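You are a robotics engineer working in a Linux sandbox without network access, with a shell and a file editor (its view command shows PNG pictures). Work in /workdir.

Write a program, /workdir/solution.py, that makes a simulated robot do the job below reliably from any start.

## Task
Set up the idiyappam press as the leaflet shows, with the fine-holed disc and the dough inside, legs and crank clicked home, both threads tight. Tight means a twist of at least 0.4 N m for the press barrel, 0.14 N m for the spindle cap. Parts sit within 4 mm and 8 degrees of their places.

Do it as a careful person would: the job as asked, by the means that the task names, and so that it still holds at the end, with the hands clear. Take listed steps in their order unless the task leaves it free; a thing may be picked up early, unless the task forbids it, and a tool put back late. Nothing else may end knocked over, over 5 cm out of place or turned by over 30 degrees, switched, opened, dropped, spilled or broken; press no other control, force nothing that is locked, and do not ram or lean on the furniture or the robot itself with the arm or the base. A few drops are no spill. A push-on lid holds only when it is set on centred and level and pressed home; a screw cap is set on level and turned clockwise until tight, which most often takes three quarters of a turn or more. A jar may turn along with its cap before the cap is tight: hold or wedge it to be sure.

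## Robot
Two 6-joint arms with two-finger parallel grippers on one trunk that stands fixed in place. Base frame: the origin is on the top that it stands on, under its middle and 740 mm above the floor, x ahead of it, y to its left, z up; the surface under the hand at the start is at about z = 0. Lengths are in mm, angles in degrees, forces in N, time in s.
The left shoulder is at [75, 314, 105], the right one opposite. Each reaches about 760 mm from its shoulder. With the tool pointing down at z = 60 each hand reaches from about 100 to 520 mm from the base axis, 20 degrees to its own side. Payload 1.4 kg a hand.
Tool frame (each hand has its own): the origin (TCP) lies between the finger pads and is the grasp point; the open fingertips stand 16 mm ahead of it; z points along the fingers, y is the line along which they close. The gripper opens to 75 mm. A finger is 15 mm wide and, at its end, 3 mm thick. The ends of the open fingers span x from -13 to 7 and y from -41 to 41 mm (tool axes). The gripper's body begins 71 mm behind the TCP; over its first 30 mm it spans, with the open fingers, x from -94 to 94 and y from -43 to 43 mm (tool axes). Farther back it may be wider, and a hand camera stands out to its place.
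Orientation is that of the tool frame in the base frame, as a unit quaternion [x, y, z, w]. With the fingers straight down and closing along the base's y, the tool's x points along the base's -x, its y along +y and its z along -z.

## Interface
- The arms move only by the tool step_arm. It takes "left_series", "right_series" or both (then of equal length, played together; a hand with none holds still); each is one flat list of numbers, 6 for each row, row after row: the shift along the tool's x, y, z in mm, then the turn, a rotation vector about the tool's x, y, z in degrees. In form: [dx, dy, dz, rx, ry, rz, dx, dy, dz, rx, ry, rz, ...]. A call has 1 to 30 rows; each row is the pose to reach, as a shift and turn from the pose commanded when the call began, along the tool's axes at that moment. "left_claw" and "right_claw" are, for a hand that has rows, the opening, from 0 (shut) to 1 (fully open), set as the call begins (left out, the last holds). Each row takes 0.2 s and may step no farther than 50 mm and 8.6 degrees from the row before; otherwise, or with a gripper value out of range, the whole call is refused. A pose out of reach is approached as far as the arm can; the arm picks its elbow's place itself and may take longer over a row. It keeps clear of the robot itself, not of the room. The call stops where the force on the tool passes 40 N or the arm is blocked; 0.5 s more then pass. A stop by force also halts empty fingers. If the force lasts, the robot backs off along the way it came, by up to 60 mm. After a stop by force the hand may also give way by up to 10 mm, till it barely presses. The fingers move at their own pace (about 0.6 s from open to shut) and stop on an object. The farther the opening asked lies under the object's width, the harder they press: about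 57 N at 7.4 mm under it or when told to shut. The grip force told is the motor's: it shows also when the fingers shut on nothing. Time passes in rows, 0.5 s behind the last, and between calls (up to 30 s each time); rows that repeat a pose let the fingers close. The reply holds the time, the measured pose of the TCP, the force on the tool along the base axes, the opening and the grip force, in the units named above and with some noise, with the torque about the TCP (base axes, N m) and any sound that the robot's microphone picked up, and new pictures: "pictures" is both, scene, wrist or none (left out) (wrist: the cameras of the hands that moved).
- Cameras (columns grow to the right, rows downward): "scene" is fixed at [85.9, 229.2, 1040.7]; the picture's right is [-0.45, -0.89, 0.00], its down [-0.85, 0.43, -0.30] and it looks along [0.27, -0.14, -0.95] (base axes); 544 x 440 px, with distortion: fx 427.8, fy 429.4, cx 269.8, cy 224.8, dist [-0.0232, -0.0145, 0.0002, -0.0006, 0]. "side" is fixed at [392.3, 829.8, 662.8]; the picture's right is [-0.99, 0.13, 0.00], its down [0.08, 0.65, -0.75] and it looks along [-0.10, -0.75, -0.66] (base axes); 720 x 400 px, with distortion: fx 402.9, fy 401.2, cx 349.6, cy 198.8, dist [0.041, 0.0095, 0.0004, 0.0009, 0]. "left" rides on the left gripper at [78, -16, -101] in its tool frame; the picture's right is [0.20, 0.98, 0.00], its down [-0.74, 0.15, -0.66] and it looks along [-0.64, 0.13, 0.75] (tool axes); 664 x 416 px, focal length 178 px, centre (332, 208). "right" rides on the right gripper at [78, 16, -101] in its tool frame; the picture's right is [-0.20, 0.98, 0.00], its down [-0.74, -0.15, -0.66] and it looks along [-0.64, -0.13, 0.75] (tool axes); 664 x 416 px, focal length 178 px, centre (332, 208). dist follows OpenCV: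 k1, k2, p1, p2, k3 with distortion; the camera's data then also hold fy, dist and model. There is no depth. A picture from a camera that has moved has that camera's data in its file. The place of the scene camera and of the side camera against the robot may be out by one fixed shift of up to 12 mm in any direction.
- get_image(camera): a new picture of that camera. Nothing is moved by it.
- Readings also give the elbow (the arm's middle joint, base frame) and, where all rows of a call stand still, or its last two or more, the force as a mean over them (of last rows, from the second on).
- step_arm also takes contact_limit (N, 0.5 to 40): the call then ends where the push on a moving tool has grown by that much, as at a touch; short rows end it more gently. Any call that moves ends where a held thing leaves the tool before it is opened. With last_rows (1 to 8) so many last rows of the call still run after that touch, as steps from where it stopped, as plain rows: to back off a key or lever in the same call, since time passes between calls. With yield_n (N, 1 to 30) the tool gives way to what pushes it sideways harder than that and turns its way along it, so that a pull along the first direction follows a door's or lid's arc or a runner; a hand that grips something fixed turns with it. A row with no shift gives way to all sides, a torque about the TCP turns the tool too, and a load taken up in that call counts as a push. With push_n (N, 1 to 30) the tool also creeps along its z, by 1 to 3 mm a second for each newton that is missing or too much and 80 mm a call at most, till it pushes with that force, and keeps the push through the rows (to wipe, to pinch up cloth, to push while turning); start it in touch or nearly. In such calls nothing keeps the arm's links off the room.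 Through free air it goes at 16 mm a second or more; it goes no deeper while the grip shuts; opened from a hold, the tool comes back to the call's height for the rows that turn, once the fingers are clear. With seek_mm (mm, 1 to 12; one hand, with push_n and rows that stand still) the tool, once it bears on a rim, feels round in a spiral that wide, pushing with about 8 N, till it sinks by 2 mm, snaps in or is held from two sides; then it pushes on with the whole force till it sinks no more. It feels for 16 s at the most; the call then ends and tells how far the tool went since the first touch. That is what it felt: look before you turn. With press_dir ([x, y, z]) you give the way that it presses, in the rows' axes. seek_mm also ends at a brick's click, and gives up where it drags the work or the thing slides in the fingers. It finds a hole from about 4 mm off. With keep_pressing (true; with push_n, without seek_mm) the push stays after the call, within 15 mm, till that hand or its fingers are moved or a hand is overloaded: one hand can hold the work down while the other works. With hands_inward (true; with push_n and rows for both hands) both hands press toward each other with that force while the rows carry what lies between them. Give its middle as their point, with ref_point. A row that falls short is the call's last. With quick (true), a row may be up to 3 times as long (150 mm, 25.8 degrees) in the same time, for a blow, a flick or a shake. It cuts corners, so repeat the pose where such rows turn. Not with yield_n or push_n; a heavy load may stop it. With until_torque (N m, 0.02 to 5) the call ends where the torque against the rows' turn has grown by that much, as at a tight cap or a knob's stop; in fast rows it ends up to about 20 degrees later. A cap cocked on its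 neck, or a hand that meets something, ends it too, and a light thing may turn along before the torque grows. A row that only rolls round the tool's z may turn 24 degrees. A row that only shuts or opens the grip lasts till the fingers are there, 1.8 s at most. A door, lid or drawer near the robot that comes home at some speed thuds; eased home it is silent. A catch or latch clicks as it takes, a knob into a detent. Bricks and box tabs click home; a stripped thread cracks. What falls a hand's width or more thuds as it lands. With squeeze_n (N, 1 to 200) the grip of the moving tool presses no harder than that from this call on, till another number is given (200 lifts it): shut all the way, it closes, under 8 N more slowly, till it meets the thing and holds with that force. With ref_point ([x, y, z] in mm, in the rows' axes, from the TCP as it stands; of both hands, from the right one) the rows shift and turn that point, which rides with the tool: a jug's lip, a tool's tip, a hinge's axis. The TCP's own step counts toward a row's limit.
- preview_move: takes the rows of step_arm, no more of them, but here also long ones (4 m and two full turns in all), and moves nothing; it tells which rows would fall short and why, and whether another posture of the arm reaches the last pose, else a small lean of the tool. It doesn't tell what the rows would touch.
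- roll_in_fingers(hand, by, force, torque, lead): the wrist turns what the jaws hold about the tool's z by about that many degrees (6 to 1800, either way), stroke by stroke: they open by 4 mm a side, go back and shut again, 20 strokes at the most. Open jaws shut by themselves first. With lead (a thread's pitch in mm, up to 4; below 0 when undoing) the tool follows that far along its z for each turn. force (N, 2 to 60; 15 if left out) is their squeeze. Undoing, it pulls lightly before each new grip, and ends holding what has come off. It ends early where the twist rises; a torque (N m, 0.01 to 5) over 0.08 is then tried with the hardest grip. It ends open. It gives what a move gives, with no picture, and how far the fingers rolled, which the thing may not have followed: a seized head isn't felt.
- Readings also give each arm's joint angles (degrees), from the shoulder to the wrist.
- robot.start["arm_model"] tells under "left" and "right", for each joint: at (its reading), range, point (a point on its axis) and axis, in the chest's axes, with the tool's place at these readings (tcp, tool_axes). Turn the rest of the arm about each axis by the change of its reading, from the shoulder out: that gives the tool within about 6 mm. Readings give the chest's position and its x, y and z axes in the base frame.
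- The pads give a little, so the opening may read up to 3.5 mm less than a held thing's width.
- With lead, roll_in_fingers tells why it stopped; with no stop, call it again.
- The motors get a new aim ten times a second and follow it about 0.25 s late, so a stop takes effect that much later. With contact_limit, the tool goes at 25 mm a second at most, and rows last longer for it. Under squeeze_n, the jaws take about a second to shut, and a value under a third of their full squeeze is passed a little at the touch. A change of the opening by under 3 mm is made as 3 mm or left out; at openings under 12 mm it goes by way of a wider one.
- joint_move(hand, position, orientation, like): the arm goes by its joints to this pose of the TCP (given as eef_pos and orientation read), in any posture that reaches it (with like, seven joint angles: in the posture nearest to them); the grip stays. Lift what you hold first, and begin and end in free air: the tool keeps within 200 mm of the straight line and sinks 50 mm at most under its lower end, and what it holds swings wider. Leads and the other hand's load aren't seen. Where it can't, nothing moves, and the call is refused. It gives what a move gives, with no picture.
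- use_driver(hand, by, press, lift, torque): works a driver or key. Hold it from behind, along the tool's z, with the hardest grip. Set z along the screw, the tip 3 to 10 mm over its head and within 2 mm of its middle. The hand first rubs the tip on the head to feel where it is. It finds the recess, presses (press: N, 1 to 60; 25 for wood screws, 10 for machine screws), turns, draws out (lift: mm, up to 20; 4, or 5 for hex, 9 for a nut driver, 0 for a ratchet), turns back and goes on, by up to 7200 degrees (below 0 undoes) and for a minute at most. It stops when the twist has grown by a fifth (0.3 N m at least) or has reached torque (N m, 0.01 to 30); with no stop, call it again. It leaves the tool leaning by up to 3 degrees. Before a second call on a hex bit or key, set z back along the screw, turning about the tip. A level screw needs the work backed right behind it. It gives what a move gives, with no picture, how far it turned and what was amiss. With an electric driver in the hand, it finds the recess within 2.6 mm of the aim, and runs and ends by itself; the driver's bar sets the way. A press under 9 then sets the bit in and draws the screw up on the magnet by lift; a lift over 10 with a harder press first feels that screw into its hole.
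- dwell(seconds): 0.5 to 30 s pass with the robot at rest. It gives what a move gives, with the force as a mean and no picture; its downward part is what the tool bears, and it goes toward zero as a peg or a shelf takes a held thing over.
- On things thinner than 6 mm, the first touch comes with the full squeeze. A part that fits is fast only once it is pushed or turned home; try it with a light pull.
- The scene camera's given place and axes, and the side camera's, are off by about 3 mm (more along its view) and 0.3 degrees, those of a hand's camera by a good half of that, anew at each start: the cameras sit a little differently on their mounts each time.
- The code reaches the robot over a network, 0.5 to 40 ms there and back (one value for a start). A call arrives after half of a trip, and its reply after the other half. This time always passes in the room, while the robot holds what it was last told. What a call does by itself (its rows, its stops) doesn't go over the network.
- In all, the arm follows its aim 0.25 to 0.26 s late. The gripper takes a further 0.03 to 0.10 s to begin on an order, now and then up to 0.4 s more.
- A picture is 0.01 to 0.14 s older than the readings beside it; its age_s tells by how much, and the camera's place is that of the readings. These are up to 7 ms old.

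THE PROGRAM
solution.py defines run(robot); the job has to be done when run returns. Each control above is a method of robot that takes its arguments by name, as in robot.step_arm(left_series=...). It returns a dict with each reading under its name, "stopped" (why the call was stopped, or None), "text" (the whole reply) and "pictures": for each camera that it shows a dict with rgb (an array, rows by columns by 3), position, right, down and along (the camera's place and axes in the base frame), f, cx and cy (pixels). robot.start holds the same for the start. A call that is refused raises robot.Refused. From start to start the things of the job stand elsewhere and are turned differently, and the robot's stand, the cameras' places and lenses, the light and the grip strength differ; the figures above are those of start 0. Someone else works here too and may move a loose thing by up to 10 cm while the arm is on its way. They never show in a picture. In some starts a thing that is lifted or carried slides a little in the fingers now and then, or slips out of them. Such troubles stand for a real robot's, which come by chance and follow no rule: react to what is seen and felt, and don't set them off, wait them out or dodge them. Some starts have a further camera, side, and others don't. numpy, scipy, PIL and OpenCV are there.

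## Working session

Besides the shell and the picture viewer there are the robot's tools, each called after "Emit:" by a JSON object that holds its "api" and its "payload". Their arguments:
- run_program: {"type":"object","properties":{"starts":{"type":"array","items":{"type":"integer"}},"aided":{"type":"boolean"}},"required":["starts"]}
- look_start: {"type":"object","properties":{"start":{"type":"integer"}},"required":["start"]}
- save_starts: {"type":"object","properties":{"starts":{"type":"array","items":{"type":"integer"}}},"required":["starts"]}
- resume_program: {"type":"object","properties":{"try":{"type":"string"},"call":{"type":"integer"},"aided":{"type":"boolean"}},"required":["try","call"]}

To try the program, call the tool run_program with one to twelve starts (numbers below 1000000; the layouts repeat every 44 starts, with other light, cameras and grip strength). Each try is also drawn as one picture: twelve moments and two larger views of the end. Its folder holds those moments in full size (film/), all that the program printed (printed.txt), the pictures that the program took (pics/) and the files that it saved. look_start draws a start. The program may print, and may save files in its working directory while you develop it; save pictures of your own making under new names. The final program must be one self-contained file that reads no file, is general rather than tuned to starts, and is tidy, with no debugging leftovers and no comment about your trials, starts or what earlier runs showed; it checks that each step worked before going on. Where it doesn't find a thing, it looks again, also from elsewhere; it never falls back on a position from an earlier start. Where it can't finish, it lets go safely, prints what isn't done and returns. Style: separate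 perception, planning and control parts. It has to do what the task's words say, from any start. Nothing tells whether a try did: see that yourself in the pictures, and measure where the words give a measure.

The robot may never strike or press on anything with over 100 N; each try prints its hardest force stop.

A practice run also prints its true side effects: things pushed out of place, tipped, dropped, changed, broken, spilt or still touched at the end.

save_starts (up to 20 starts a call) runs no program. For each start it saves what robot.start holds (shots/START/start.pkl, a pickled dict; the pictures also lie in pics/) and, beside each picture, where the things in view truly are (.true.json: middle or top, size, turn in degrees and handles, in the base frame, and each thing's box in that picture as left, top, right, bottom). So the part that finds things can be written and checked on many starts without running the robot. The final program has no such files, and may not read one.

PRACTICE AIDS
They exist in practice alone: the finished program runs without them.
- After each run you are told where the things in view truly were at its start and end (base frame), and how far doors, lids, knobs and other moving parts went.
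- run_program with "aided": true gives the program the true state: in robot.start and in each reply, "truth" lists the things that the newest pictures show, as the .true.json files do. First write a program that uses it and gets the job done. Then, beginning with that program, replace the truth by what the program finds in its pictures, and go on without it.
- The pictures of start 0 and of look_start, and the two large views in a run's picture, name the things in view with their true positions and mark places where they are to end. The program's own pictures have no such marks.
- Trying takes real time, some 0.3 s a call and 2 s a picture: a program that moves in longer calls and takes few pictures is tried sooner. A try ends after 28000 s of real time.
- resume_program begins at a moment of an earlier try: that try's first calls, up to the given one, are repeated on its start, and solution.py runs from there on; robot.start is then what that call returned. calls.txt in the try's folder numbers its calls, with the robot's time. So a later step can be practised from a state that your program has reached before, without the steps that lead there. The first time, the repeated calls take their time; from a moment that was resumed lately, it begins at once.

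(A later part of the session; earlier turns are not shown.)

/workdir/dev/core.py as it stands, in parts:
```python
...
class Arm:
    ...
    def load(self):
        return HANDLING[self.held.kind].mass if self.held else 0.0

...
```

```bash
cd /workdir && cat src/s30_vision.py src/s40_search.py
```

```text
# ======================================================================================
# Perception: pictures, and the fitting of the models' outlines to them
# ======================================================================================

def camera_pose(picture):
    axes = np.array([picture["right"], picture["down"], picture["along"]], float).T
    return pose(picture["position"], Rotation.from_matrix(axes).as_matrix())


def sample(image, pixels, mode=cv2.INTER_LINEAR):
    """Image values at an array of pixel positions, zero outside the image."""
    flat = pixels.reshape(-1, 2).astype(np.float32)
    padded = np.zeros(((len(flat) // 1024 + 1) * 1024, 2), np.float32)
    padded[:len(flat)] = flat
    values = cv2.remap(image, padded.reshape(-1, 1024, 2), None, mode)
    return values.reshape(len(padded), *image.shape[2:])[:len(flat)].reshape(
        pixels.shape[:-1] + image.shape[2:])


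def tints(rgb):
    """Brightness, yellowness and redness, as logarithms."""
    red, green, blue = np.moveaxis(np.log(rgb + 4), -1, 0)
    return np.stack([(red + green) / 2, (red + green) / 2 - blue, red - green], -1)


def thinned(source, count):
    """A mask that keeps no more than so many evenly spread points of each feature."""
    sizes = np.unique(source, return_counts=True)[1]
    return np.concatenate([(np.arange(n) + 0.5) % (n / min(n, count)) < 1 for n in sizes] + [[]]) > 0


class Rig:
    """What is learnt about one camera and, for a hand's camera, about the arm that bears it."""

    SAG = np.array([0.0, 0.05, 0.02, 0.35, 0.3, 0.0])          # degrees for each N m
    PLAY = np.array([0.14, 0.03, 0.01, 0.02, 0.08, 0.06])      # degrees that a link trails its motor
    ARM_SPREAD = (1, 1, 1, 3, 2.5, 2.5, 2, 2, 3, 0.2, 0.2, 0.2, 15, 8, 4, 0.6, 1.2, 0.01)
    FIXED_SPREAD = (1e-3,) * 6 + (8, 8, 8, 0.4, 0.4, 0.4) + (1e-3,) * 6

    def __init__(self, mount, kinematics=None):
        self.mount, self.kinematics = mount, kinematics
        self.errors = np.zeros(18)     # joint zeros; shift and turn of the camera; of the arm's foot
        self.spread = np.array(self.ARM_SPREAD if kinematics else self.FIXED_SPREAD, float)
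        self.table_tints = None

    def bend(self, q, drag=0.0, load=0.0):
        """How far the links lie from their motors, by weight and by play in the gears."""
        return self.SAG * self.kinematics.gravity(q, load) - self.PLAY * drag

    def foot(self):
        return shifted(turn_about(self.kinematics.base, self.errors[15:]), self.errors[12:15])

    def camera(self):
        return self.mount @ pose(self.errors[6:9], rot(self.errors[9:12]))

    def chain(self, q):
        """As the kinematics' chain, with the errors taken in."""
        points, axes, tool = self.kinematics.chain(q + self.errors[:6])
        foot = self.foot()
        return apply(foot, points), axes @ foot[:3, :3].T, foot @ tool

    def learn_table(self, views, points):
        """Takes the brighter half of what shows at these points as the table's colour."""
        found = np.vstack([tints(sample(view.image, view.project(points))[view.visible(points)])
                           for view in views])
        self.table_tints = np.median(found[found[:, 0] >= np.median(found[:, 0])], axis=0)


def twists_about(pivot, axes):
    """Twists (columns) of a mm along each axis, then of a degree about each axis."""
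    return np.c_[np.r_[axes.T, np.zeros((3, 3))], np.radians(np.c_[np.cross(pivot, axes), axes].T)]


class View:
    """One picture with the pose of its camera and the parts of the hand that stood in its way."""

    DIRECTIONS = 8

    def __init__(self, picture, rig, joints=None, own_hulls=()):
        self.rig, self.joints, self.own_hulls = rig, joints, list(own_hulls)
        self.jitter = np.zeros(6)
        self.image = cv2.GaussianBlur(picture["rgb"].astype(np.float32), (0, 0), 0.6)
        self.size = np.array(self.image.shape[1::-1])
        self.focal = np.array([picture["f"], picture.get("fy", picture["f"])])
        self.centre = np.array([picture["cx"], picture["cy"]]) - 0.5
        self.dist = picture.get("dist")
        self.maps = {}
        self.update()

    def update(self):
        """Works out the camera's pose, and how it moves with each unknown of the rig."""
        self.twists = np.zeros((6, 18))
        self.tool = np.eye(4)
        if self.joints is not None:
            points, axes, self.tool = self.rig.chain(self.joints + self.jitter)
            self.twists[:, :6] = np.radians(np.c_[np.cross(points, axes), axes].T)
            self.twists[:, 12:] = twists_about(points[0], np.eye(3))
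        self.pose = self.tool @ self.rig.camera()
        self.eye = self.pose[:3, 3]
        self.twists[:, 6:12] = twists_about(self.eye, self.pose[:3, :3].T)

    def project(self, points):
        local = (points - self.eye) @ self.pose[:3, :3]
        flat = local[..., :2] / np.maximum(local[..., 2:], 1e-3)
        if self.dist is not None:
            k1, k2, p1, p2, k3 = self.dist
            x, y = np.moveaxis(flat.clip(-1.2, 1.2), -1, 0)
            r2 = x * x + y * y
            gain = 1 + r2 * (k1 + r2 * (k2 + r2 * k3))
            flat = np.stack([x * gain + 2 * p1 * x * y + p2 * (r2 + 2 * x * x),
                             y * gain + 2 * p2 * x * y + p1 * (r2 + 2 * y * y)], -1)
        return flat.clip(-50, 50) * self.focal + self.centre

    def inside(self, pixels, border=4):
        return ((pixels > border) & (pixels < self.size - 1 - border)).all(-1)

    def visible(self, points, things=()):
        """Which points lie in the picture and are hidden by neither the hand nor the things."""
        seen = self.inside(self.project(points))
        hulls = [(hull, self.tool @ frame) for hull, frame in self.own_hulls]
        for hull, frame in hulls + [item for thing in things for item in thing.hulls()]:
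            if seen.any():
                back = inverse(frame)
                seen[seen] = ~hull.hides(apply(back, self.eye), apply(back, points[seen]))
        return seen

    def outline(self, shape, frame):
        """The outline of a shape at a pose as this camera would see it, in the shape's frame."""
        eye = apply(inverse(frame), self.eye)
        return shape.contour(eye, max(2.0 * norm(eye) / self.focal[0], 1.2))

    def contour(self, thing, things, count=70):
        """Points and tangents of the outline of a thing that nothing hides, in its own frame."""
        points, tangents, source = self.outline(thing.shape, thing.pose)
        keep = np.flatnonzero(self.visible(apply(thing.pose, points), set(things) - {thing}))
        keep = keep[thinned(source[keep], count)]
        return points[keep], tangents[keep]

    def normals(self, points, tangents):
        pixels = self.project(points)
        along = self.project(points + 0.5 * tangents) - pixels
        along /= np.maximum(norm(along), 1e-9)[..., None]
        return pixels, along[..., ::-1] * (1, -1)

    def nearest_edges(self, pixels, normals, reach):
        """Offset of the likeliest edge from each outline point, and how distinct it is."""
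        steps = np.arange(-2 * np.ceil(reach) - 2, 2 * np.ceil(reach) + 3) / 2
        line = pixels[:, None] + steps[:, None] * normals[:, None]
        side = 0.8 * normals[:, None, ::-1] * (1, -1)
        colours = sum(sample(self.image, line + k * side, cv2.INTER_CUBIC) for k in (-1, 0, 1)) / 3
        slope = norm(colours[:, 2:] - colours[:, :-2])
        slope[~(self.inside(line[:, 2:], 1) & self.inside(line[:, :-2], 1))] = 0
        left, mid, right = slope[:, :-2], slope[:, 1:-1], slope[:, 2:]
        clear = self.distinctness(mid, colours[:, 2:-2])
        merit = (((mid > left) & (mid >= right)) * clear * np.sqrt(mid)
                 * np.exp(-2 * (steps[2:-2] / reach) ** 2))
        best = np.arange(len(pixels)), merit.argmax(1)
        bend = np.minimum(left[best] - 2 * mid[best] + right[best], -1e-6)
        offset = steps[2:-2][best[1]] + (0.25 * (left[best] - right[best]) / bend).clip(-0.5, 0.5)
        return offset, np.where(merit[best] > 0, clear[best], 0.0)

    @staticmethod
    def distinctness(slope, colours):
        return slope ** 2 / (slope ** 2 + (0.035 * norm(colours) + 3.0) ** 2)

    def leverage(self, points, normals):
        """Pixels that each point moves along its normal for a twist of space (mm, radians)."""
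        local = (points - self.eye) @ self.pose[:3, :3]
        scaled = normals * self.focal / local[:, 2:]
        pull = np.c_[scaled, -(scaled * local[:, :2]).sum(1) / local[:, 2]] @ self.pose[:3, :3].T
        return np.c_[pull, np.cross(points, pull)]

    def map(self, name):
        """A picture of bytes: the evidence of a colour, or where the hand leaves the sight open."""
        if name not in self.maps:
            values = self.open_sight() if name == "open" else self.evidence(name)
            self.maps[name] = (255 * values).astype(np.uint8)
        return self.maps[name]

    def open_sight(self):
        grid = np.mgrid[4:self.size[1]:8, 4:self.size[0]:8][::-1].reshape(2, -1).T
        rays = np.c_[(grid - self.centre) / self.focal, np.ones(len(grid))]
        points = apply(self.pose, 400 * rays)
        seen = self.visible(points) | ~self.inside(self.project(points))
        seen = seen.reshape(len(range(4, self.size[1], 8)), -1).astype(np.uint8)
        return cv2.resize(seen, tuple(self.size), interpolation=cv2.INTER_NEAREST)

    def evidence(self, colour):
        bright, yellow, red = np.moveaxis(tints(self.image) - self.rig.table_tints, -1, 0)
        brass = (yellow + 0.4 * np.minimum(bright, 0) - 0.18) / 0.08
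        margin = {"yellow": np.minimum(brass, (0.65 - red) / 0.1),
                  "pale": np.minimum((0.2 - yellow) / 0.06, (bright + 0.85) / 0.15),
                  "dark": np.minimum((-0.6 - bright) / 0.15, -brass),
                  "black": (-1.25 - bright) / 0.2, "red": (red - 0.6) / 0.1}[colour]
        return 0.5 + 0.5 * np.tanh(margin / 2)

    def edge_maps(self, slack):
        """For each direction, how distinct an edge lies within slack pixels."""
        if slack not in self.maps:
            across, down = (cv2.Sobel(self.image, -1, *order, scale=0.125) for order in ((1, 0), (0, 1)))
            xx, yy, xy = (across ** 2).sum(-1), (down ** 2).sum(-1), (across * down).sum(-1)
            slope, twice = np.sqrt(xx + yy), np.arctan2(2 * xy, xx - yy)
            ridge = slope >= 0.8 * cv2.dilate(slope, np.ones((3, 3)))
            clear = 255 * self.distinctness(slope, self.image) * ridge
            disc = cv2.getStructuringElement(cv2.MORPH_ELLIPSE, (2 * slack + 1,) * 2)
            self.maps[slack] = np.array([
                cv2.dilate((clear * np.cos(twice - angle).clip(0) ** 2).astype(np.uint8), disc)
                for angle in np.arange(self.DIRECTIONS, dtype=np.float32) * 2 * np.pi / self.DIRECTIONS])
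        return self.maps[slack]

    def look_up(self, maps, channels, points):
        """Values (0 to 1) of a stack of maps where points show, and whether they do."""
        pixels = self.project(points)
        u, v = np.moveaxis(pixels.round().astype(int).clip(0, self.size - 1), -1, 0)
        seen = self.inside(pixels) & (self.map("open")[v, u] > 0)
        return maps[channels, v, u] * seen / 255, seen


class Freedom:
    """How far a set of things may have moved together: spreads of shift and turn about a frame."""

    def __init__(self, things, spread, frame=None):
        self.things, self.spread = list(things), np.maximum(np.array(spread, float), 1e-3)
        self.frame = pose(self.things[0].place) if frame is None else frame
        self.value = np.zeros(6)

    def twists(self):
        return twists_about(self.frame[:3, 3], self.frame[:3, :3].T)

    def move(self, step):
        motion = self.frame @ pose(step[:3], rot(step[3:])) @ inverse(self.frame)
        for thing in self.things:
            thing.pose = motion @ thing.pose
        self.frame = shifted(self.frame, self.frame[:3, :3] @ step[:3])
        self.value += step


def on_table(thing, shift, yaw):
    return Freedom([thing], (shift, shift, 0, 0, 0, yaw if thing.fallen or thing.shape.period else 0))


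JITTER = np.array([0.10, 0.06, 0.06, 0.10, 0.10, 0.10])        # joint errors that no model explains


def fit(views, things, freedoms, reaches=(3, 2, 1.5), rigs=(), others=(), jitter=0.0):
    """Moves things and, if asked, the views and the rigs' errors till outlines lie on the edges.

    Reaches are the search ranges in pixels of the successive rounds; others only hide things.
    """
    loose = views if jitter else []
    spreads = ([free.spread for free in freedoms] + [JITTER * jitter] * len(loose)
               + [rig.spread for rig in rigs])
    bounds = np.cumsum([0] + [len(spread) for spread in spreads])
    slot = {owner: np.arange(bounds[i], bounds[i + 1])
            for i, owner in enumerate([*freedoms, *loose, *rigs])}
    prior = np.concatenate(spreads) ** -2.0
    for reach in reaches:
        pairs = [(view, thing, *view.contour(thing, [*things, *others]))
                 for view in views for thing in things]
        for _ in range(3):
            value = np.concatenate([free.value for free in freedoms] + [view.jitter for view in loose]
                                   + [rig.errors for rig in rigs])
            matrix, gradient = np.diag(prior), -prior * value
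            for view, thing, points, tangents in pairs:
                blocks = [(free, free.twists()) for free in freedoms if thing in free.things]
                blocks += [(view, -view.twists[:, :6])] * (view in loose)
                blocks += [(view.rig, -view.twists)] * (view.rig in rigs)
                if len(points) < 6 or not blocks:
                    continue
                points = apply(thing.pose, points)
                pixels, normals = view.normals(points, tangents @ thing.pose[:3, :3].T)
                offset, clear = view.nearest_edges(pixels, normals, reach)
                weight = clear / (1 + (offset / (0.35 * reach)) ** 2)
                weight *= min(1.0, 40 / len(points)) / (0.3 * reach) ** 2
                rows = view.leverage(points, normals) @ np.hstack([twists for _, twists in blocks])
                index = np.concatenate([slot[owner] for owner, _ in blocks])
                matrix[np.ix_(index, index)] += rows.T @ (rows * weight[:, None])
                gradient[index] += rows.T @ (weight * offset)
            step = np.linalg.solve(matrix, gradient)
            for free in freedoms:
                free.move(step[slot[free]])
            for rig in rigs:
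                rig.errors += step[slot[rig]]
            for view in loose:
                view.jitter += step[slot[view]]
            for view in views:
                view.update()


def best_fit(views, things, trial, options, enough=np.inf):
    """Runs a trial fit for each option, all from the same state; keeps the best, and gives its match."""
    def state():
        return [thing.pose for thing in things], [view.jitter.copy() for view in views]

    def restore(poses, jitters):
        for thing, old in zip(things, poses):
            thing.pose = old
        for view, jitter in zip(views, jitters):
            view.jitter[:] = jitter
            view.update()

    start = state()
    best = -1.0, start
    for option in options:
        restore(*start)
        best = max(best, (trial(option), state()), key=lambda entry: entry[0])
        if best[0] > enough:
            break
    restore(*best[1])
    return best[0]


def match(views, thing, others=()):
    """How well the pictures bear a thing out, from 0 to 1: by its outline and by its colours."""
    edges, colours = [np.zeros(6)], []
    for view in views:
        points, tangents = view.contour(thing, others)
        if len(points) >= 8:
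            pixels, normals = view.normals(apply(thing.pose, points), tangents @ thing.pose[:3, :3].T)
            offset, clear = view.nearest_edges(pixels, normals, 1.5)
            edges.append(clear * np.exp(-0.5 * (offset / 0.7) ** 2))
        for solid in thing.shape.solids:
            if solid.colour:
                points = apply(thing.pose, solid.surface(16))
                seen = view.visible(points, set(others) - {thing})
                colours.append(sample(view.map(solid.colour), view.project(points))[seen] / 255)
    colours = np.concatenate(colours)
    return float(np.concatenate(edges).mean() * (0.3 + 0.7 * (colours.sum() + 1) / (len(colours) + 2)))
# ======================================================================================
# Perception: searching the table for things
# ======================================================================================

WORK_AREA = np.array([(140.0, -620.0), (560.0, 640.0)])


def grid(area, step):
    (x0, y0), (x1, y1) = area
    return np.mgrid[x0:x1:step, y0:y1:step, 0:1].reshape(3, -1).T


def around(place, radius):
    return np.array([place[:2] - radius, place[:2] + radius])


def likeness(views, shape, slack, stance, places):
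    """A quick measure of how well a shape shows when shifted to each of some places near together."""
    turn, places = stance[:3, :3], places + stance[:3, 3]
    frame = pose(places.mean(0), turn)
    sums, counts = np.zeros((2, 2, len(places)))
    for view in views:
        if not view.inside(view.project(frame[:3, 3]), -60):
            continue
        points, tangents, source = view.outline(shape, frame)
        if not len(points):
            continue
        keep = thinned(source, 48 // len(set(source)))
        points, tangents = points[keep] @ turn.T, tangents[keep] @ turn.T
        normals = view.normals(points + frame[:3, 3], tangents)[1]
        directions = np.rint(bearing(normals.T) / 180 * View.DIRECTIONS).astype(int) % View.DIRECTIONS
        probes = [(0, view.edge_maps(slack), directions, points)]
        probes += [(1, view.map(solid.colour)[None], 0, solid.surface(8) @ turn.T)
                   for solid in shape.solids if solid.colour]
        for cue, maps, channels, offsets in probes:
            values, seen = view.look_up(maps, channels, places[:, None] + offsets)
            sums[cue] += values.mean(1)
            counts[cue] += seen.mean(1)
    edges, colours = sums / (counts + 0.3)
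    return edges * (0.3 + 0.7 * colours)


def rim_contrast(views, stance, places):
    """A quick measure of how well a tray's rim parts dark from light at each of some places."""
    tray = SHAPES["tray"].solids[0]
    core, normal = tray.outline(20.0)
    rims = [apply(stance, core + normal * (tray.radius + out) + 6 * UP) for out in (-7, 7)]
    total = 0.0
    for view in views:
        (inner, _), (outer, seen) = (view.look_up(view.map("dark")[None], 0, places[:, None] + rim)
                                     for rim in rims)
        total += (inner * (1 - outer) * seen).mean(1)
    return total


def scan(measure, stances, places, count):
    """The poses that are best by a measure, no two of them at the same spot."""
    if not len(places):
        return []
    cells = np.unique((places[:, :2] - places[0, :2]) // 110 @ (1, 100), return_inverse=True)[1]
    scores = np.zeros((len(stances), len(places)))
    for (i, stance), cell in itertools.product(enumerate(stances), range(cells.max() + 1)):
        scores[i, cells == cell] = measure(stance, places[cells == cell])
    poses = []
    for _ in range(count):
        i, j = np.unravel_index(scores.argmax(), scores.shape)
        poses.append(shifted(stances[i], places[j]))
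        scores[:, norm(places - places[j]) < 15] = 0
    return poses


def yaws(period, step):
    return [upright((0, 0, 0), yaw) for yaw in np.arange(0, period or 1, step)]


def vacant(places, things):
    """The places on which none of the things stands."""
    hulls = [item for thing in things for item in thing.hulls()]
    for (hull, frame), rise in itertools.product(hulls, (6, 12)):
        places = places[hull.distance(apply(inverse(frame), places + rise * UP)) > 3]
    return places


def changed(before, after, places):
    """The places near which two views of a fixed camera differ."""
    old, new = (np.log(cv2.GaussianBlur(view.image, (0, 0), 0.8) + 10) for view in (before, after))
    share = cv2.blur((abs(new - old).max(-1) > 0.2).astype(np.float32), (9, 9))
    return places[sample(share, after.project(places + 6 * UP)) > 0.15]


def standing(views, kind, places, others, count):
    """Things of a kind that may stand upright at some places, with how well each matches."""
    shape, found = SHAPES[kind], []
    core, axis = shape.core()
    measure = functools.partial(likeness, views, core, 1)
    for spot in scan(measure, yaws(0, 1), vacant(places, others) - axis, count):
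        poses = [turn_about(apply(spot, axis), rotvec(turn)) @ spot for turn in yaws(shape.period, 6)]
        thing = Thing(kind, max(poses, key=lambda p: likeness(views, shape, 1, p, np.zeros((1, 3)))[0]))
        fit(views, [thing], [on_table(thing, 4, 6)], (3, 2), others=others)
        found.append((match(views, thing, others), thing))
    return found


def lying(views, kind, places, others, count):
    """Things of a kind that may have fallen over at some places, with how well each matches."""
    fall, found = FALLS[kind], []
    stances = [resting(kind, yaw, fall.lean, roll) for yaw in range(0, 360, 12) for roll in fall.rolls]
    measure = functools.partial(likeness, views, Thing(kind, stances[0]).shape, 2)
    for spot in scan(measure, stances, vacant(places, others), count):
        thing = Thing(kind, spot)
        fit(views, [thing], [on_table(thing, 6, 8)], (5, 3, 2), others=others)
        found.append((match(views, thing, others), thing))
    return found


def dropped(views, kind, places, others, count):
    """Things of a kind that may have landed at some places in any way, also aslant on an edge."""
    found = lying(views, kind, places, others, count + 2) if kind in FALLS else []
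    if kind != "leg":
        found += standing(views, kind, places, others, count)
    for quality, level in found[:]:
        thing = Thing(kind, level.pose)
        freedom = Freedom([thing], (5, 5, 5, 10, 10, 6), pose(thing.skin().mean(0)))
        fit(views, [thing], [freedom], (8, 5, 3, 2), others=others)
        if match(views, thing, others) > quality + 0.1 and norm(rotvec(thing.pose @ inverse(level.pose))) > 3:
            found.append((match(views, thing, others), thing))
    faint = 0.14 * (kind == "leg")         # a lying leg mirrors what it lies on
    return [(quality + faint, thing) for quality, thing in found]


def best_first(found):
    return sorted(found, key=lambda entry: -entry[0])


def find_trays(views):
    """The two trays, left one first."""
    places, trays = grid(WORK_AREA + [(90, 110), (-90, -110)], 10.0), []
    for _ in range(2):
        found = []
        for spot in scan(functools.partial(rim_contrast, views), yaws(180, 4), places, 2):
            tray = Thing("tray", spot)
            fit(views, [tray], [on_table(tray, 10, 5)], (5, 3, 2))
            found.append((match(views, tray), tray))
        trays.append(best_first(found)[0][1])
        places = places[norm(places - trays[-1].place) > 260]
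    return sorted(trays, key=lambda tray: -tray.place[1])


def coarseness(views, disc, others):
    """How dark the darkest patch on a disc's face is: fine holes leave hardly any."""
    spots = np.mgrid[-26:26, -26:26, 4:5].reshape(3, -1).T
    face, points = norm(spots[:, :2]) < 20, apply(disc.pose, spots)
    depths = []
    for view in sorted(views, key=lambda view: norm(view.eye - disc.place) ** 2 / view.eye[2]):
        if len(depths) < 3 and view.visible(points[face], set(others) - {disc}).all():
            light = sample(view.image, view.project(points))[:, :2].mean(1)
            light = cv2.GaussianBlur(light.reshape(52, 52), (0, 0), 1.0).ravel()[face]
            depths.append(1 - light.min() / np.median(light))
    return np.mean(depths) if depths else 1.0
```

```bash
cd /workdir && ls runs | tail -12 && cat tools/dv.py tmp/track.py && grep -n "SETBACK" runs/030_start184/out.txt | head -30
```

```text
026_start54
026_start55
026_start56
026_start57
030_start103
030_start142
030_start144
030_start184
030_start189
030_start52
030_start97
030_start98
"""dev helpers on top of core"""
import sys,pickle,json,glob,time
sys.path.insert(0,'/workdir/dev');sys.path.insert(0,'/workdir/tools')
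from core import *
np.set_printoptions(precision=2,suppress=True,linewidth=200)
NAMES={'round press board':'board','noodle dish':'dish','three-cornered bracket':'bracket','rice dough roll':'dough','brass piston':'piston','press leg':'leg','press barrel':'barrel','spindle cap':'cap','press crank':'crank','dark tray':'tray','fine-holed disc':'disc','slotted disc':'disc','star-holed disc':'disc'}
def from_truth(T):
    out=[]
    for t in T:
        if t['name'] not in NAMES: continue
        k=NAMES[t['name']];P=upright([*t['centre'][:2],t['foot_top_z'][0]],t['yaw'])
        P=P@pose([{'barrel':-21.5,'crank':-27}.get(k,0),-15.5*(k=='bracket'),0])
        th=Thing(k,P);th.name=t['name'];out.append(th)
    return out
def virtual(view,X,half=60,s=6,things=(),others=(),gamma=.7,up=UP):
    c=view.eye;X=np.array(X,float);z=X-c;D=norm(z);z=z/D
    x=np.cross(z,up);x/=norm(x);y=np.cross(z,x)
    n=int(half*s);g=(np.arange(2*n)-n)/s;u,v=np.meshgrid(g,g)
    im=sample(view.image,view.project(X+u[...,None]*x+v[...,None]*y),cv2.INTER_CUBIC)[:,:,::-1]
    im=np.ascontiguousarray((255*(im.clip(0,255)/255)**gamma).astype(np.uint8))
    for th in things:
        p,_=view.contour(th,[*things,*others],2000);w=apply(th.pose,p)-c
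        for a in np.c_[w@x,w@y]/(w@z)[:,None]*D*s+n: cv2.circle(im,(int(round(a[0])),int(round(a[1]))),1 if s>3 else 0,(255,0,255),-1)
    return im
def overlay(view,things,s=1):
    im=cv2.resize(np.ascontiguousarray((255*(view.image[:,:,::-1].clip(0,255)/255)**.7).astype(np.uint8)),None,fx=s,fy=s)
    for th in things:
        p,_=view.contour(th,things,2000)
        for a in (view.project(apply(th.pose,p))+.5)*s-.5: cv2.circle(im,(int(round(a[0])),int(round(a[1]))),0,(255,0,255),-1)
    return im
def sheet(ims,cols,f='/workdir/tmp/a.png'):
    H=max(i.shape[0] for i in ims);W=max(i.shape[1] for i in ims)
    ims=[np.pad(i,((0,H-i.shape[0]),(0,W-i.shape[1]),(0,0))) for i in ims]
    while len(ims)%cols: ims.append(ims[0]*0)
    cv2.imwrite(f,np.vstack([np.hstack(ims[r:r+cols]) for r in range(0,len(ims),cols)]))
def label(im,t): cv2.putText(im,str(t),(4,14),0,.45,(0,0,255));return im
KIN={'left':Kinematics([60,300,105]),'right':Kinematics([60,-300,105])}
def oldviews(run,lenses,tags=None):
    import kin
    log,pics=pickle.load(open(run+'/log.pkl','rb'));V=[]
    for p in pics:
        h=p['cam']
        if h not in KIN or (tags and p['tag'] not in tags): continue
        st=p['state'];K=KIN[h];T=pose(st[h+'_eef_pos'],Rotation.from_quat(st[h+'_orientation']).as_matrix())
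        if h not in lenses: lenses[h]=Rig(inverse(T)@camera_pose(p),K)
        L=lenses[h];q=(K.joints(T)+kin.canon(h,st[h+'_joint angles']))/2
        drag=np.tanh((kin.ik(h,*p['cmd'][h])-q)/.15)
        v=View(p,L,q+L.bend(q,drag));v.own_hulls=gripper_hulls(np.eye(4),st[h+'_finger_gap']);v.h=h;v.tag=p['tag'];V.append(v)
    return V
def survey(s,run='020'):
    D=pickle.load(open(f'/workdir/runs/{run}_start{s}/survey.pkl','rb'));V=[];T=[];rigs={}
    for d in D:
        if d['h']=='scene': v=View(d['pic'],Rig(camera_pose(d['pic'])))
        else:
            if d['h'] not in rigs: rigs[d['h']]=Rig(d['rig'].mount,KIN[d['h']])
            v=View(d['pic'],rigs[d['h']],d['links'],gripper_hulls(d['gap'],2))
        v.h=d['h'];v.gap=d.get('gap');V.append(v)
        for t in d['truth']:
            if not any(o['name']==t['name'] and o['centre']==t['centre'] for o in T): T.append(t)
    return V,rigs,from_truth(T)
def loadview(d,n):
    """rebuild a hand's view of a run, with the things as they were believed before the fit"""
    s=pickle.load(open(f'/workdir/runs/{d}/views/{n}.pkl','rb'))
    num=lambda x:int(x.split('/')[-1].split('_')[0].split('.')[0])
    P=sorted([x for h in('left','right') for x in glob.glob(f"/workdir/runs/{d}/pics/*_{h}.png")],key=num);N=sorted(map(num,glob.glob(f'/workdir/runs/{d}/views/*')))
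    f=P[N.index(n)-len(N)]
    pic=dict(rgb=cv2.imread(f)[:,:,::-1],f=s['f'][0],fy=s['f'][1],cx=s['c'][0]+.5,cy=s['c'][1]+.5,dist=s['dist'])
    rig=Rig(s['mount'],KIN[s['arm']]);rig.errors[:]=s['errors'];rig.table_tints=s['tints']
    v=View(pic,rig,s['links'],gripper_hulls(s['gap'],2));v.jitter=s['trim'].copy();v.update()
    T=[Thing(k,p.copy()) for k,p in s['things']];B=Bench.__new__(Bench)
    B.trays=[t for t in T if t.kind=='tray'];B.press=[t for t,p in zip(T,s['press']) if p];B.loose=[t for t in T if t not in B.trays+B.press];B.spares=[]
    v.bench=B;v.held=None;v.truth=s['truth'];v.gap=s['gap'];v.n=n
    if s['held']: v.held=T[s['held'][0]];v.grip=s['held'][1].copy();v.held.pose=v.tool@v.grip
    return v
def crop(v,X,half=70,s=4,things=(),others=(),gamma=.7):
    c=v.project(np.array(X,float)).round().astype(int);g=(np.arange(2*half*s)+.5)/s-half-.5
    px=np.stack(np.meshgrid(g+c[0],g+c[1]),-1)
    im=np.ascontiguousarray((255*(sample(v.image,px,cv2.INTER_CUBIC)[:,:,::-1].clip(0,255)/255)**gamma).astype(np.uint8))
    for th in things:
        p,_=v.contour(th,[*things,*others],2000)
        for a in (v.project(apply(th.pose,p))-c+half+.5)*s-.5: cv2.circle(im,(int(round(a[0])),int(round(a[1]))),1,(255,0,255),-1)
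    return im
def true_place(t):
    k=NAMES[t['name']];P=upright([*t['centre'][:2],t['foot_top_z'][0]],t['yaw'])
    return (P@pose([{'barrel':-21.5,'crank':-27}.get(k,0),-15.5*(k=='bracket'),0]))[:3,3]
def true_of(v,th):
    c=[t for t in v.truth if NAMES.get(t['name'])==th.kind]
    return min(c,key=lambda t:norm(true_place(t)-th.place)) if c else None
def numbers(d): return sorted(int(x.split('/')[-1][:-4]) for x in glob.glob(f'/workdir/runs/{d}/views/*'))
import pickle,sys,numpy as np
d=sys.argv[1];f=open(f'runs/{d}/rec.pkl','rb');last={}
while True:
    try: n,name,kw,r=pickle.load(f)
    except EOFError: break
    for t in r.get('truth') or []:
        if any(k in t['name'] for k in sys.argv[2:]):
            k=t['name']+(str(t['centre'][1]>-150) if 'tray' in t['name'] else '');v=(*t['centre'],t['yaw'],t.get('tilt',0))
            if k not in last or np.abs(np.subtract(v,last[k])).max()>2.5: print(n,name,k,v);last[k]=v
56:  59  !!! SETBACK dropped on purpose
257: 242  !!! SETBACK the barrel is not where it was
537: 527  !!! SETBACK the cap does not show in its place
559: 559  !!! SETBACK the press is not where it was
583: 595  !!! SETBACK the press is not where it was
609: 635  !!! SETBACK the press is not where it was
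634: 662  !!! SETBACK the press is not where it was
661: 693  !!! SETBACK the press is not where it was
690: 729  !!! SETBACK the press is not where it was
716: 769  !!! SETBACK the press is not where it was
```

```bash
cd /workdir && awk '$1>=495 && $1<=545' runs/030_start184/out.txt | cut -c1-260
```

```text
 495  sight_held 0.64 [0.3 0.1 0. ] [-0.4 -0.7  0. ] 0.66 [ 0.5 -0.1 -0.1] [-0.7 -1.1  0. ]
 495  sight_press 0.6 board@[362.   64.2  -0. ] err[-1.  -2.8 -0. ] yaw0.3 tilt 0.0/0 | dough@[362.   64.7  99. ] err[-1.  -3.3 -0. ] yaw-0.0 tilt 0.0/0 trim [-1.5  1.4 -0.8 -0.3 -0.1 -1.1]
 495  TRUE-taken [-0.8  0.1 -0.5] tilt 1 0.51 TRUE-grip [-1.  -0.1 -0.5] 1.25
 496  approach z 189.0 miss [-0.7  4.7  0.1] [-0.2  0.   0.5] F [ 1.1 -1.1 -1.7] gap 11.7
 497  approach z 184.0 miss [ 2.  -0.1  1.4] [-0.5 -0.4  0.1] F [ 2.4 -0.9  2.6] gap 11.7
 498  sight_held 0.69 [ 0.  -0.   0.3] [-1. -1. -0.] 0.7 [ 0.1 -0.1  0.5] [-1.5 -1.6 -0.3]
 498  sight_press 0.57 board@[362.   64.1  -0. ] err[-1.  -2.9 -0. ] yaw0.3 tilt 0.0/0 | dough@[362.   64.5  99. ] err[-1.  -3.5 -0. ] yaw-0.0 tilt 0.0/0 trim [-0.7  1.  -1.   0.2 -0.9 -1.5]
 498  TRUE-taken [-0.2  0.1  0.3] tilt 0 0.28 TRUE-grip [-0.2  0.  -0.1] 1.24
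 499  approach z 179.0 miss [ 0.5  1.  -0.7] [-0.4  0.2  0.3] F [ 2.8 -2.1  1.7] gap 11.7
 500  approach z 174.0 miss [1.  0.1 2.9] [-0.6 -0.2  0.2] F [ 4.1 -2.6  2.9] gap 11.7
 501  approach z 169.0 miss [ 0.9 -0.1  2.1] [-0.6 -0.2  0.1] F [ 4.1 -2.9  1.7] gap 11.7
 502  approach z 164.0 miss [0.7 0.2 1.5] [-0.4  0.   0.1] F [ 2.1 -2.1  2. ] gap 11.7
 503  press 0.0 hd -37.87 lag 0.11 miss [0.2 0.4 0.1] z 165.55 F [ 0.9 -0.8 -0.5] M 0.06 gap 11.7
 504  fingers 20 -> 19.8
 506  sight_press 0.59 board@[362.1  64.2  -0. ] err[-0.9 -2.8 -0. ] yaw0.3 tilt 0.0/0 | dough@[362.1  64.7  99. ] err[-0.9 -3.3 -0. ] yaw-0.0 tilt 0.0/0 trim [-3.2  1.3 -0.7 -0.2 -0.7 -0.9]
 506  sight_fitted 0.55 piston@[364.   64.4 152.2] err[-0.  -2.6 -0.8] yaw-0.0 tilt 1.6/0 off [ 1.7 -0.1 -0.8]
 506  === STEP 10 cap clock 825.5 cpu 92.52
 507  travel left [122.  533.3 222.1] 79 18 gap 19.8
 508  travel right [ 447.8 -244.4   60.5] 8 31 gap 75.0
 509  sight_part 0.64 cap@[ 447.4 -244.8    4. ] err[-0.6 -3.8  0. ] yaw-0.0 tilt 0.0/0 trim [-0.6  0.6  0.5 -2.4 -2.7 -2.1]
 510  approach z 37.53 miss [-0.7 -0.6 -1.2] [ 0.1 -0.1  0.2] F [-1.3 -1.   1.4] gap 75.0
 511  approach z 25.53 miss [-0.1 -1.1 -1.3] [-0.2  0.5  0.2] F [-0.1 -0.9  2.1] gap 75.0
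 512  sight_part 0.62 cap@[ 447.4 -245.     3.8] err[-0.6 -4.  -0.2] yaw-0.0 tilt 0.0/0 trim [-1.3  1.2 -0.  -2.3 -2.1 -1.1]
 513  approach z 20.33 miss [ 0.7 -0.4  2. ] [-0.1  0.2  0. ] F [ 1.  -1.2  2. ] gap 75.0
 514  approach z 15.33 miss [-0.4  0.6 -0.6] [-0.1  0.1  0.2] F [-0.3 -0.9  1.8] gap 75.0
 515  fingers 0 -> 57.2
 517  travel right [362.   64.1 204.3] 50 31 gap 57.2
 518  sight_held 0.65 [ 0.7  0.3 -0. ] [ 1.  -0.4  0. ] 0.66 [ 1.1  0.7 -0.1] [ 1.1 -0.6  0.1]
 518  sight_press 0.57 board@[362.5  63.9  -0. ] err[-0.5 -3.1 -0. ] yaw-0.1 tilt 0.0/0 | piston@[364.3  64.1 153. ] err[ 0.3 -2.9 -0. ] yaw-0.0 tilt 0.0/0 trim [-0.8 -0.   0.1 -0.3 -1.8 -1.1]
 518  TRUE-taken [ 0.2 -0.1 -0.7] tilt 1 0.42 TRUE-grip [-0.5  0.3 -0.7] 1.47
 519  approach z 189.0 miss [-1.3 -1.  -5.1] [-0.3  0.7 -0. ] F [-1.5 -1.9 -2.3] gap 57.2
 520  approach z 184.0 miss [-0.4 -1.4 -4.8] [-0.3  0.6 -0.2] F [7.1 8.2 2.9] gap 57.2
 521  sight_held 0.64 [ 0.7  0.4 -0. ] [ 0.9 -0.4 -0. ] 0.65 [ 1.1  0.8 -0.2] [ 1.1 -0.6 -0.3]
 521  sight_press 0.53 board@[362.3  63.9  -0. ] err[-0.7 -3.1 -0. ] yaw0.0 tilt 0.0/0 | piston@[364.2  64.1 153. ] err[ 0.2 -2.9 -0. ] yaw-0.0 tilt 0.0/0 trim [ 0.4 -0.3  0.1  0.  -0.9 -0.7]
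 521  TRUE-taken [ 1.8 -0.4 -1.5] tilt 2 1.63 TRUE-grip [ 1.1 -0.1 -1.4] 0.69
 522  approach z 175.0 miss [-0.2 -0.2  0. ] [ 0.2  0.1 -0.1] F [4.  6.3 2.6] gap 57.2
 523  press 6 hd 50.35 lag 0.02 miss [-1.2 -0.1  0. ] z 175.0 F [1.8 2.  6.2] M 0.01 gap 57.2
 524  press 0.0 hd 50.37 lag -0.06 miss [1.2 0.1 0.4] z 175.42 F [-2.6 -4.1 -5.7] M 0.02 gap 57.2
 525  fingers 75 -> 75.0
 527  sight_press 0.31 board@[361.3  63.4  -0. ] err[-1.7 -3.6 -0. ] yaw-0.7 tilt 0.0/0 | piston@[363.2  63.5 153. ] err[-0.8 -3.5 -0. ] yaw0.0 tilt 0.0/0 trim [ 2.2  1.7  0.3 -3.9  2.5 -4.1]
 527  sight_fitted 0.14 cap@[360.4  63.6 175.4] err[-2.6 -3.4  0.4] yaw-0.0 tilt 2.1/0 off [-1.   0.   0.4]
 527  !!! SETBACK the cap does not show in its place
 529  travel right [ 106.8 -572.1  239.2] -77 26 gap 75.0
 529  LOOK AGAIN 6
 530  travel left [251.8 463.9 165. ] -33 28 gap 75.0
 532  travel left [295.2 360.8 165. ] 14 28 gap 75.0
 534  travel left [405.9 192.7 165. ] -83 28 gap 75.0
 536  travel left [310.8 273.3 165. ] 67 28 gap 75.0
 538  travel left [286.9  80.3 230. ] -44 18 gap 75.0
 540  travel left [231.2 -94.5 165. ] -3 28 gap 75.0
 543  travel left [122.  533.3 222.1] 79 18 gap 75.0
 544  travel right [ 347.1 -373.7  165. ] 55 28 gap 75.0
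```

```bash
cd /workdir && cat > tmp/r1.py <<'EOF'
import pickle,sys,numpy as np
np.set_printoptions(precision=2,suppress=True,linewidth=200)
d=sys.argv[1];a,b=int(sys.argv[2]),int(sys.argv[3]);h=sys.argv[4]
f=open(f'runs/{d}/rec.pkl','rb')
while True:
    try: n,name,kw,r=pickle.load(f)
    except EOFError: break
    if a<=n<=b:
        rows=np.array(kw.get(h+'_series',[])).reshape(-1,6)
        print(n,name,len(rows),rows[-1] if len(rows) else '',r.get('clock'),r.get(h+'_eef_pos'),r.get(h+'_joint angles'),r.get('stopped'))
EOF
python tmp/r1.py 030_start184 517 529 right; ls runs/030_start184/pics | tail -5; cat runs/030_start184/pics/$(ls runs/030_start184/pics | grep json | sed -n 60p)
```

```text
517 step_arm 21 [ -45.32  296.3  -167.11  -21.2    -2.85  -36.46] 849.8 [369.5, 51.8, 211.1] [49.8, 36.4, 0.0, 37.4, 78.3, 93.1, -0.4] None
518 get_image 0  None None None None
519 step_arm 3 [ 5.7   4.61 12.04 -0.24  1.92 -0.52] 851.7 [367.1, 53.3, 197.2] [50.2, 37.2, 0.0, 38.9, 78.0, 93.1, -0.5] None
520 step_arm 3 [-2.14 -7.09 -7.92  0.4  -1.75  0.8 ] 852.9 [369.5, 51.5, 193.1] [49.8, 36.2, 0.0, 41.8, 76.1, 93.2, -0.5] None
521 get_image 0  None None None None
522 step_arm 2 [ 4.24  0.49  8.25  0.   -0.05  0.  ] 854.6 [370.1, 52.2, 188.2] [49.8, 34.3, 0.0, 46.3, 72.7, 93.2, -0.5] None
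523 step_arm 5 [26.6   3.65 20.06  0.12  7.43 -0.77] 856.1 [368.8, 52.5, 187.8] [50.1, 34.4, 0.0, 46.2, 72.9, 93.5, -0.5] None
524 step_arm 4 [-21.55  -0.72 -19.68   0.2   -6.5    0.32] 857.5 [369.1, 53.4, 188.6] [50.1, 34.5, 0.0, 45.9, 72.9, 93.3, -0.5] None
525 step_arm 5 [0. 0. 0. 0. 0. 0.] 859.2 [369.1, 53.4, 188.8] [50.1, 34.4, 0.0, 45.9, 72.9, 93.3, -0.5] None
526 step_arm 3 [ -6.2   -1.69 -16.41  -0.34   1.67   0.14] 860.3 [368.2, 51.7, 213.2] [50.0, 41.7, 0.0, 26.6, 85.5, 93.3, -0.5] None
527 get_image 0  None None None None
528 step_arm 5 [-16.58  -1.68 -37.5   -0.01  -7.41   0.45] 862.4 [369.2, 51.9, 247.7] [49.8, 36.1, 0.0, 29.9, 81.1, 93.1, -0.5] None
529 step_arm 25 [ 523.26 -201.45 -325.38   58.66    9.68  112.39] 868.0 [112.5, -546.1, 240.9] [-77.8, -9.8, 0.0, 86.6, 80.6, 90.3, 0.3] None
820_right.png
822_scene.json
822_scene.png
824_left.json
824_left.png
{"position": [279.7, 125.3, 232.3], "right": [-0.0067, 0.9798, -0.1999], "down": [0.6903, 0.1492, 0.708], "along": [0.7236, -0.1333, -0.6773], "f": 177.5, "cx": 332.0, "cy": 208.0, "age_s": 0.029}
```

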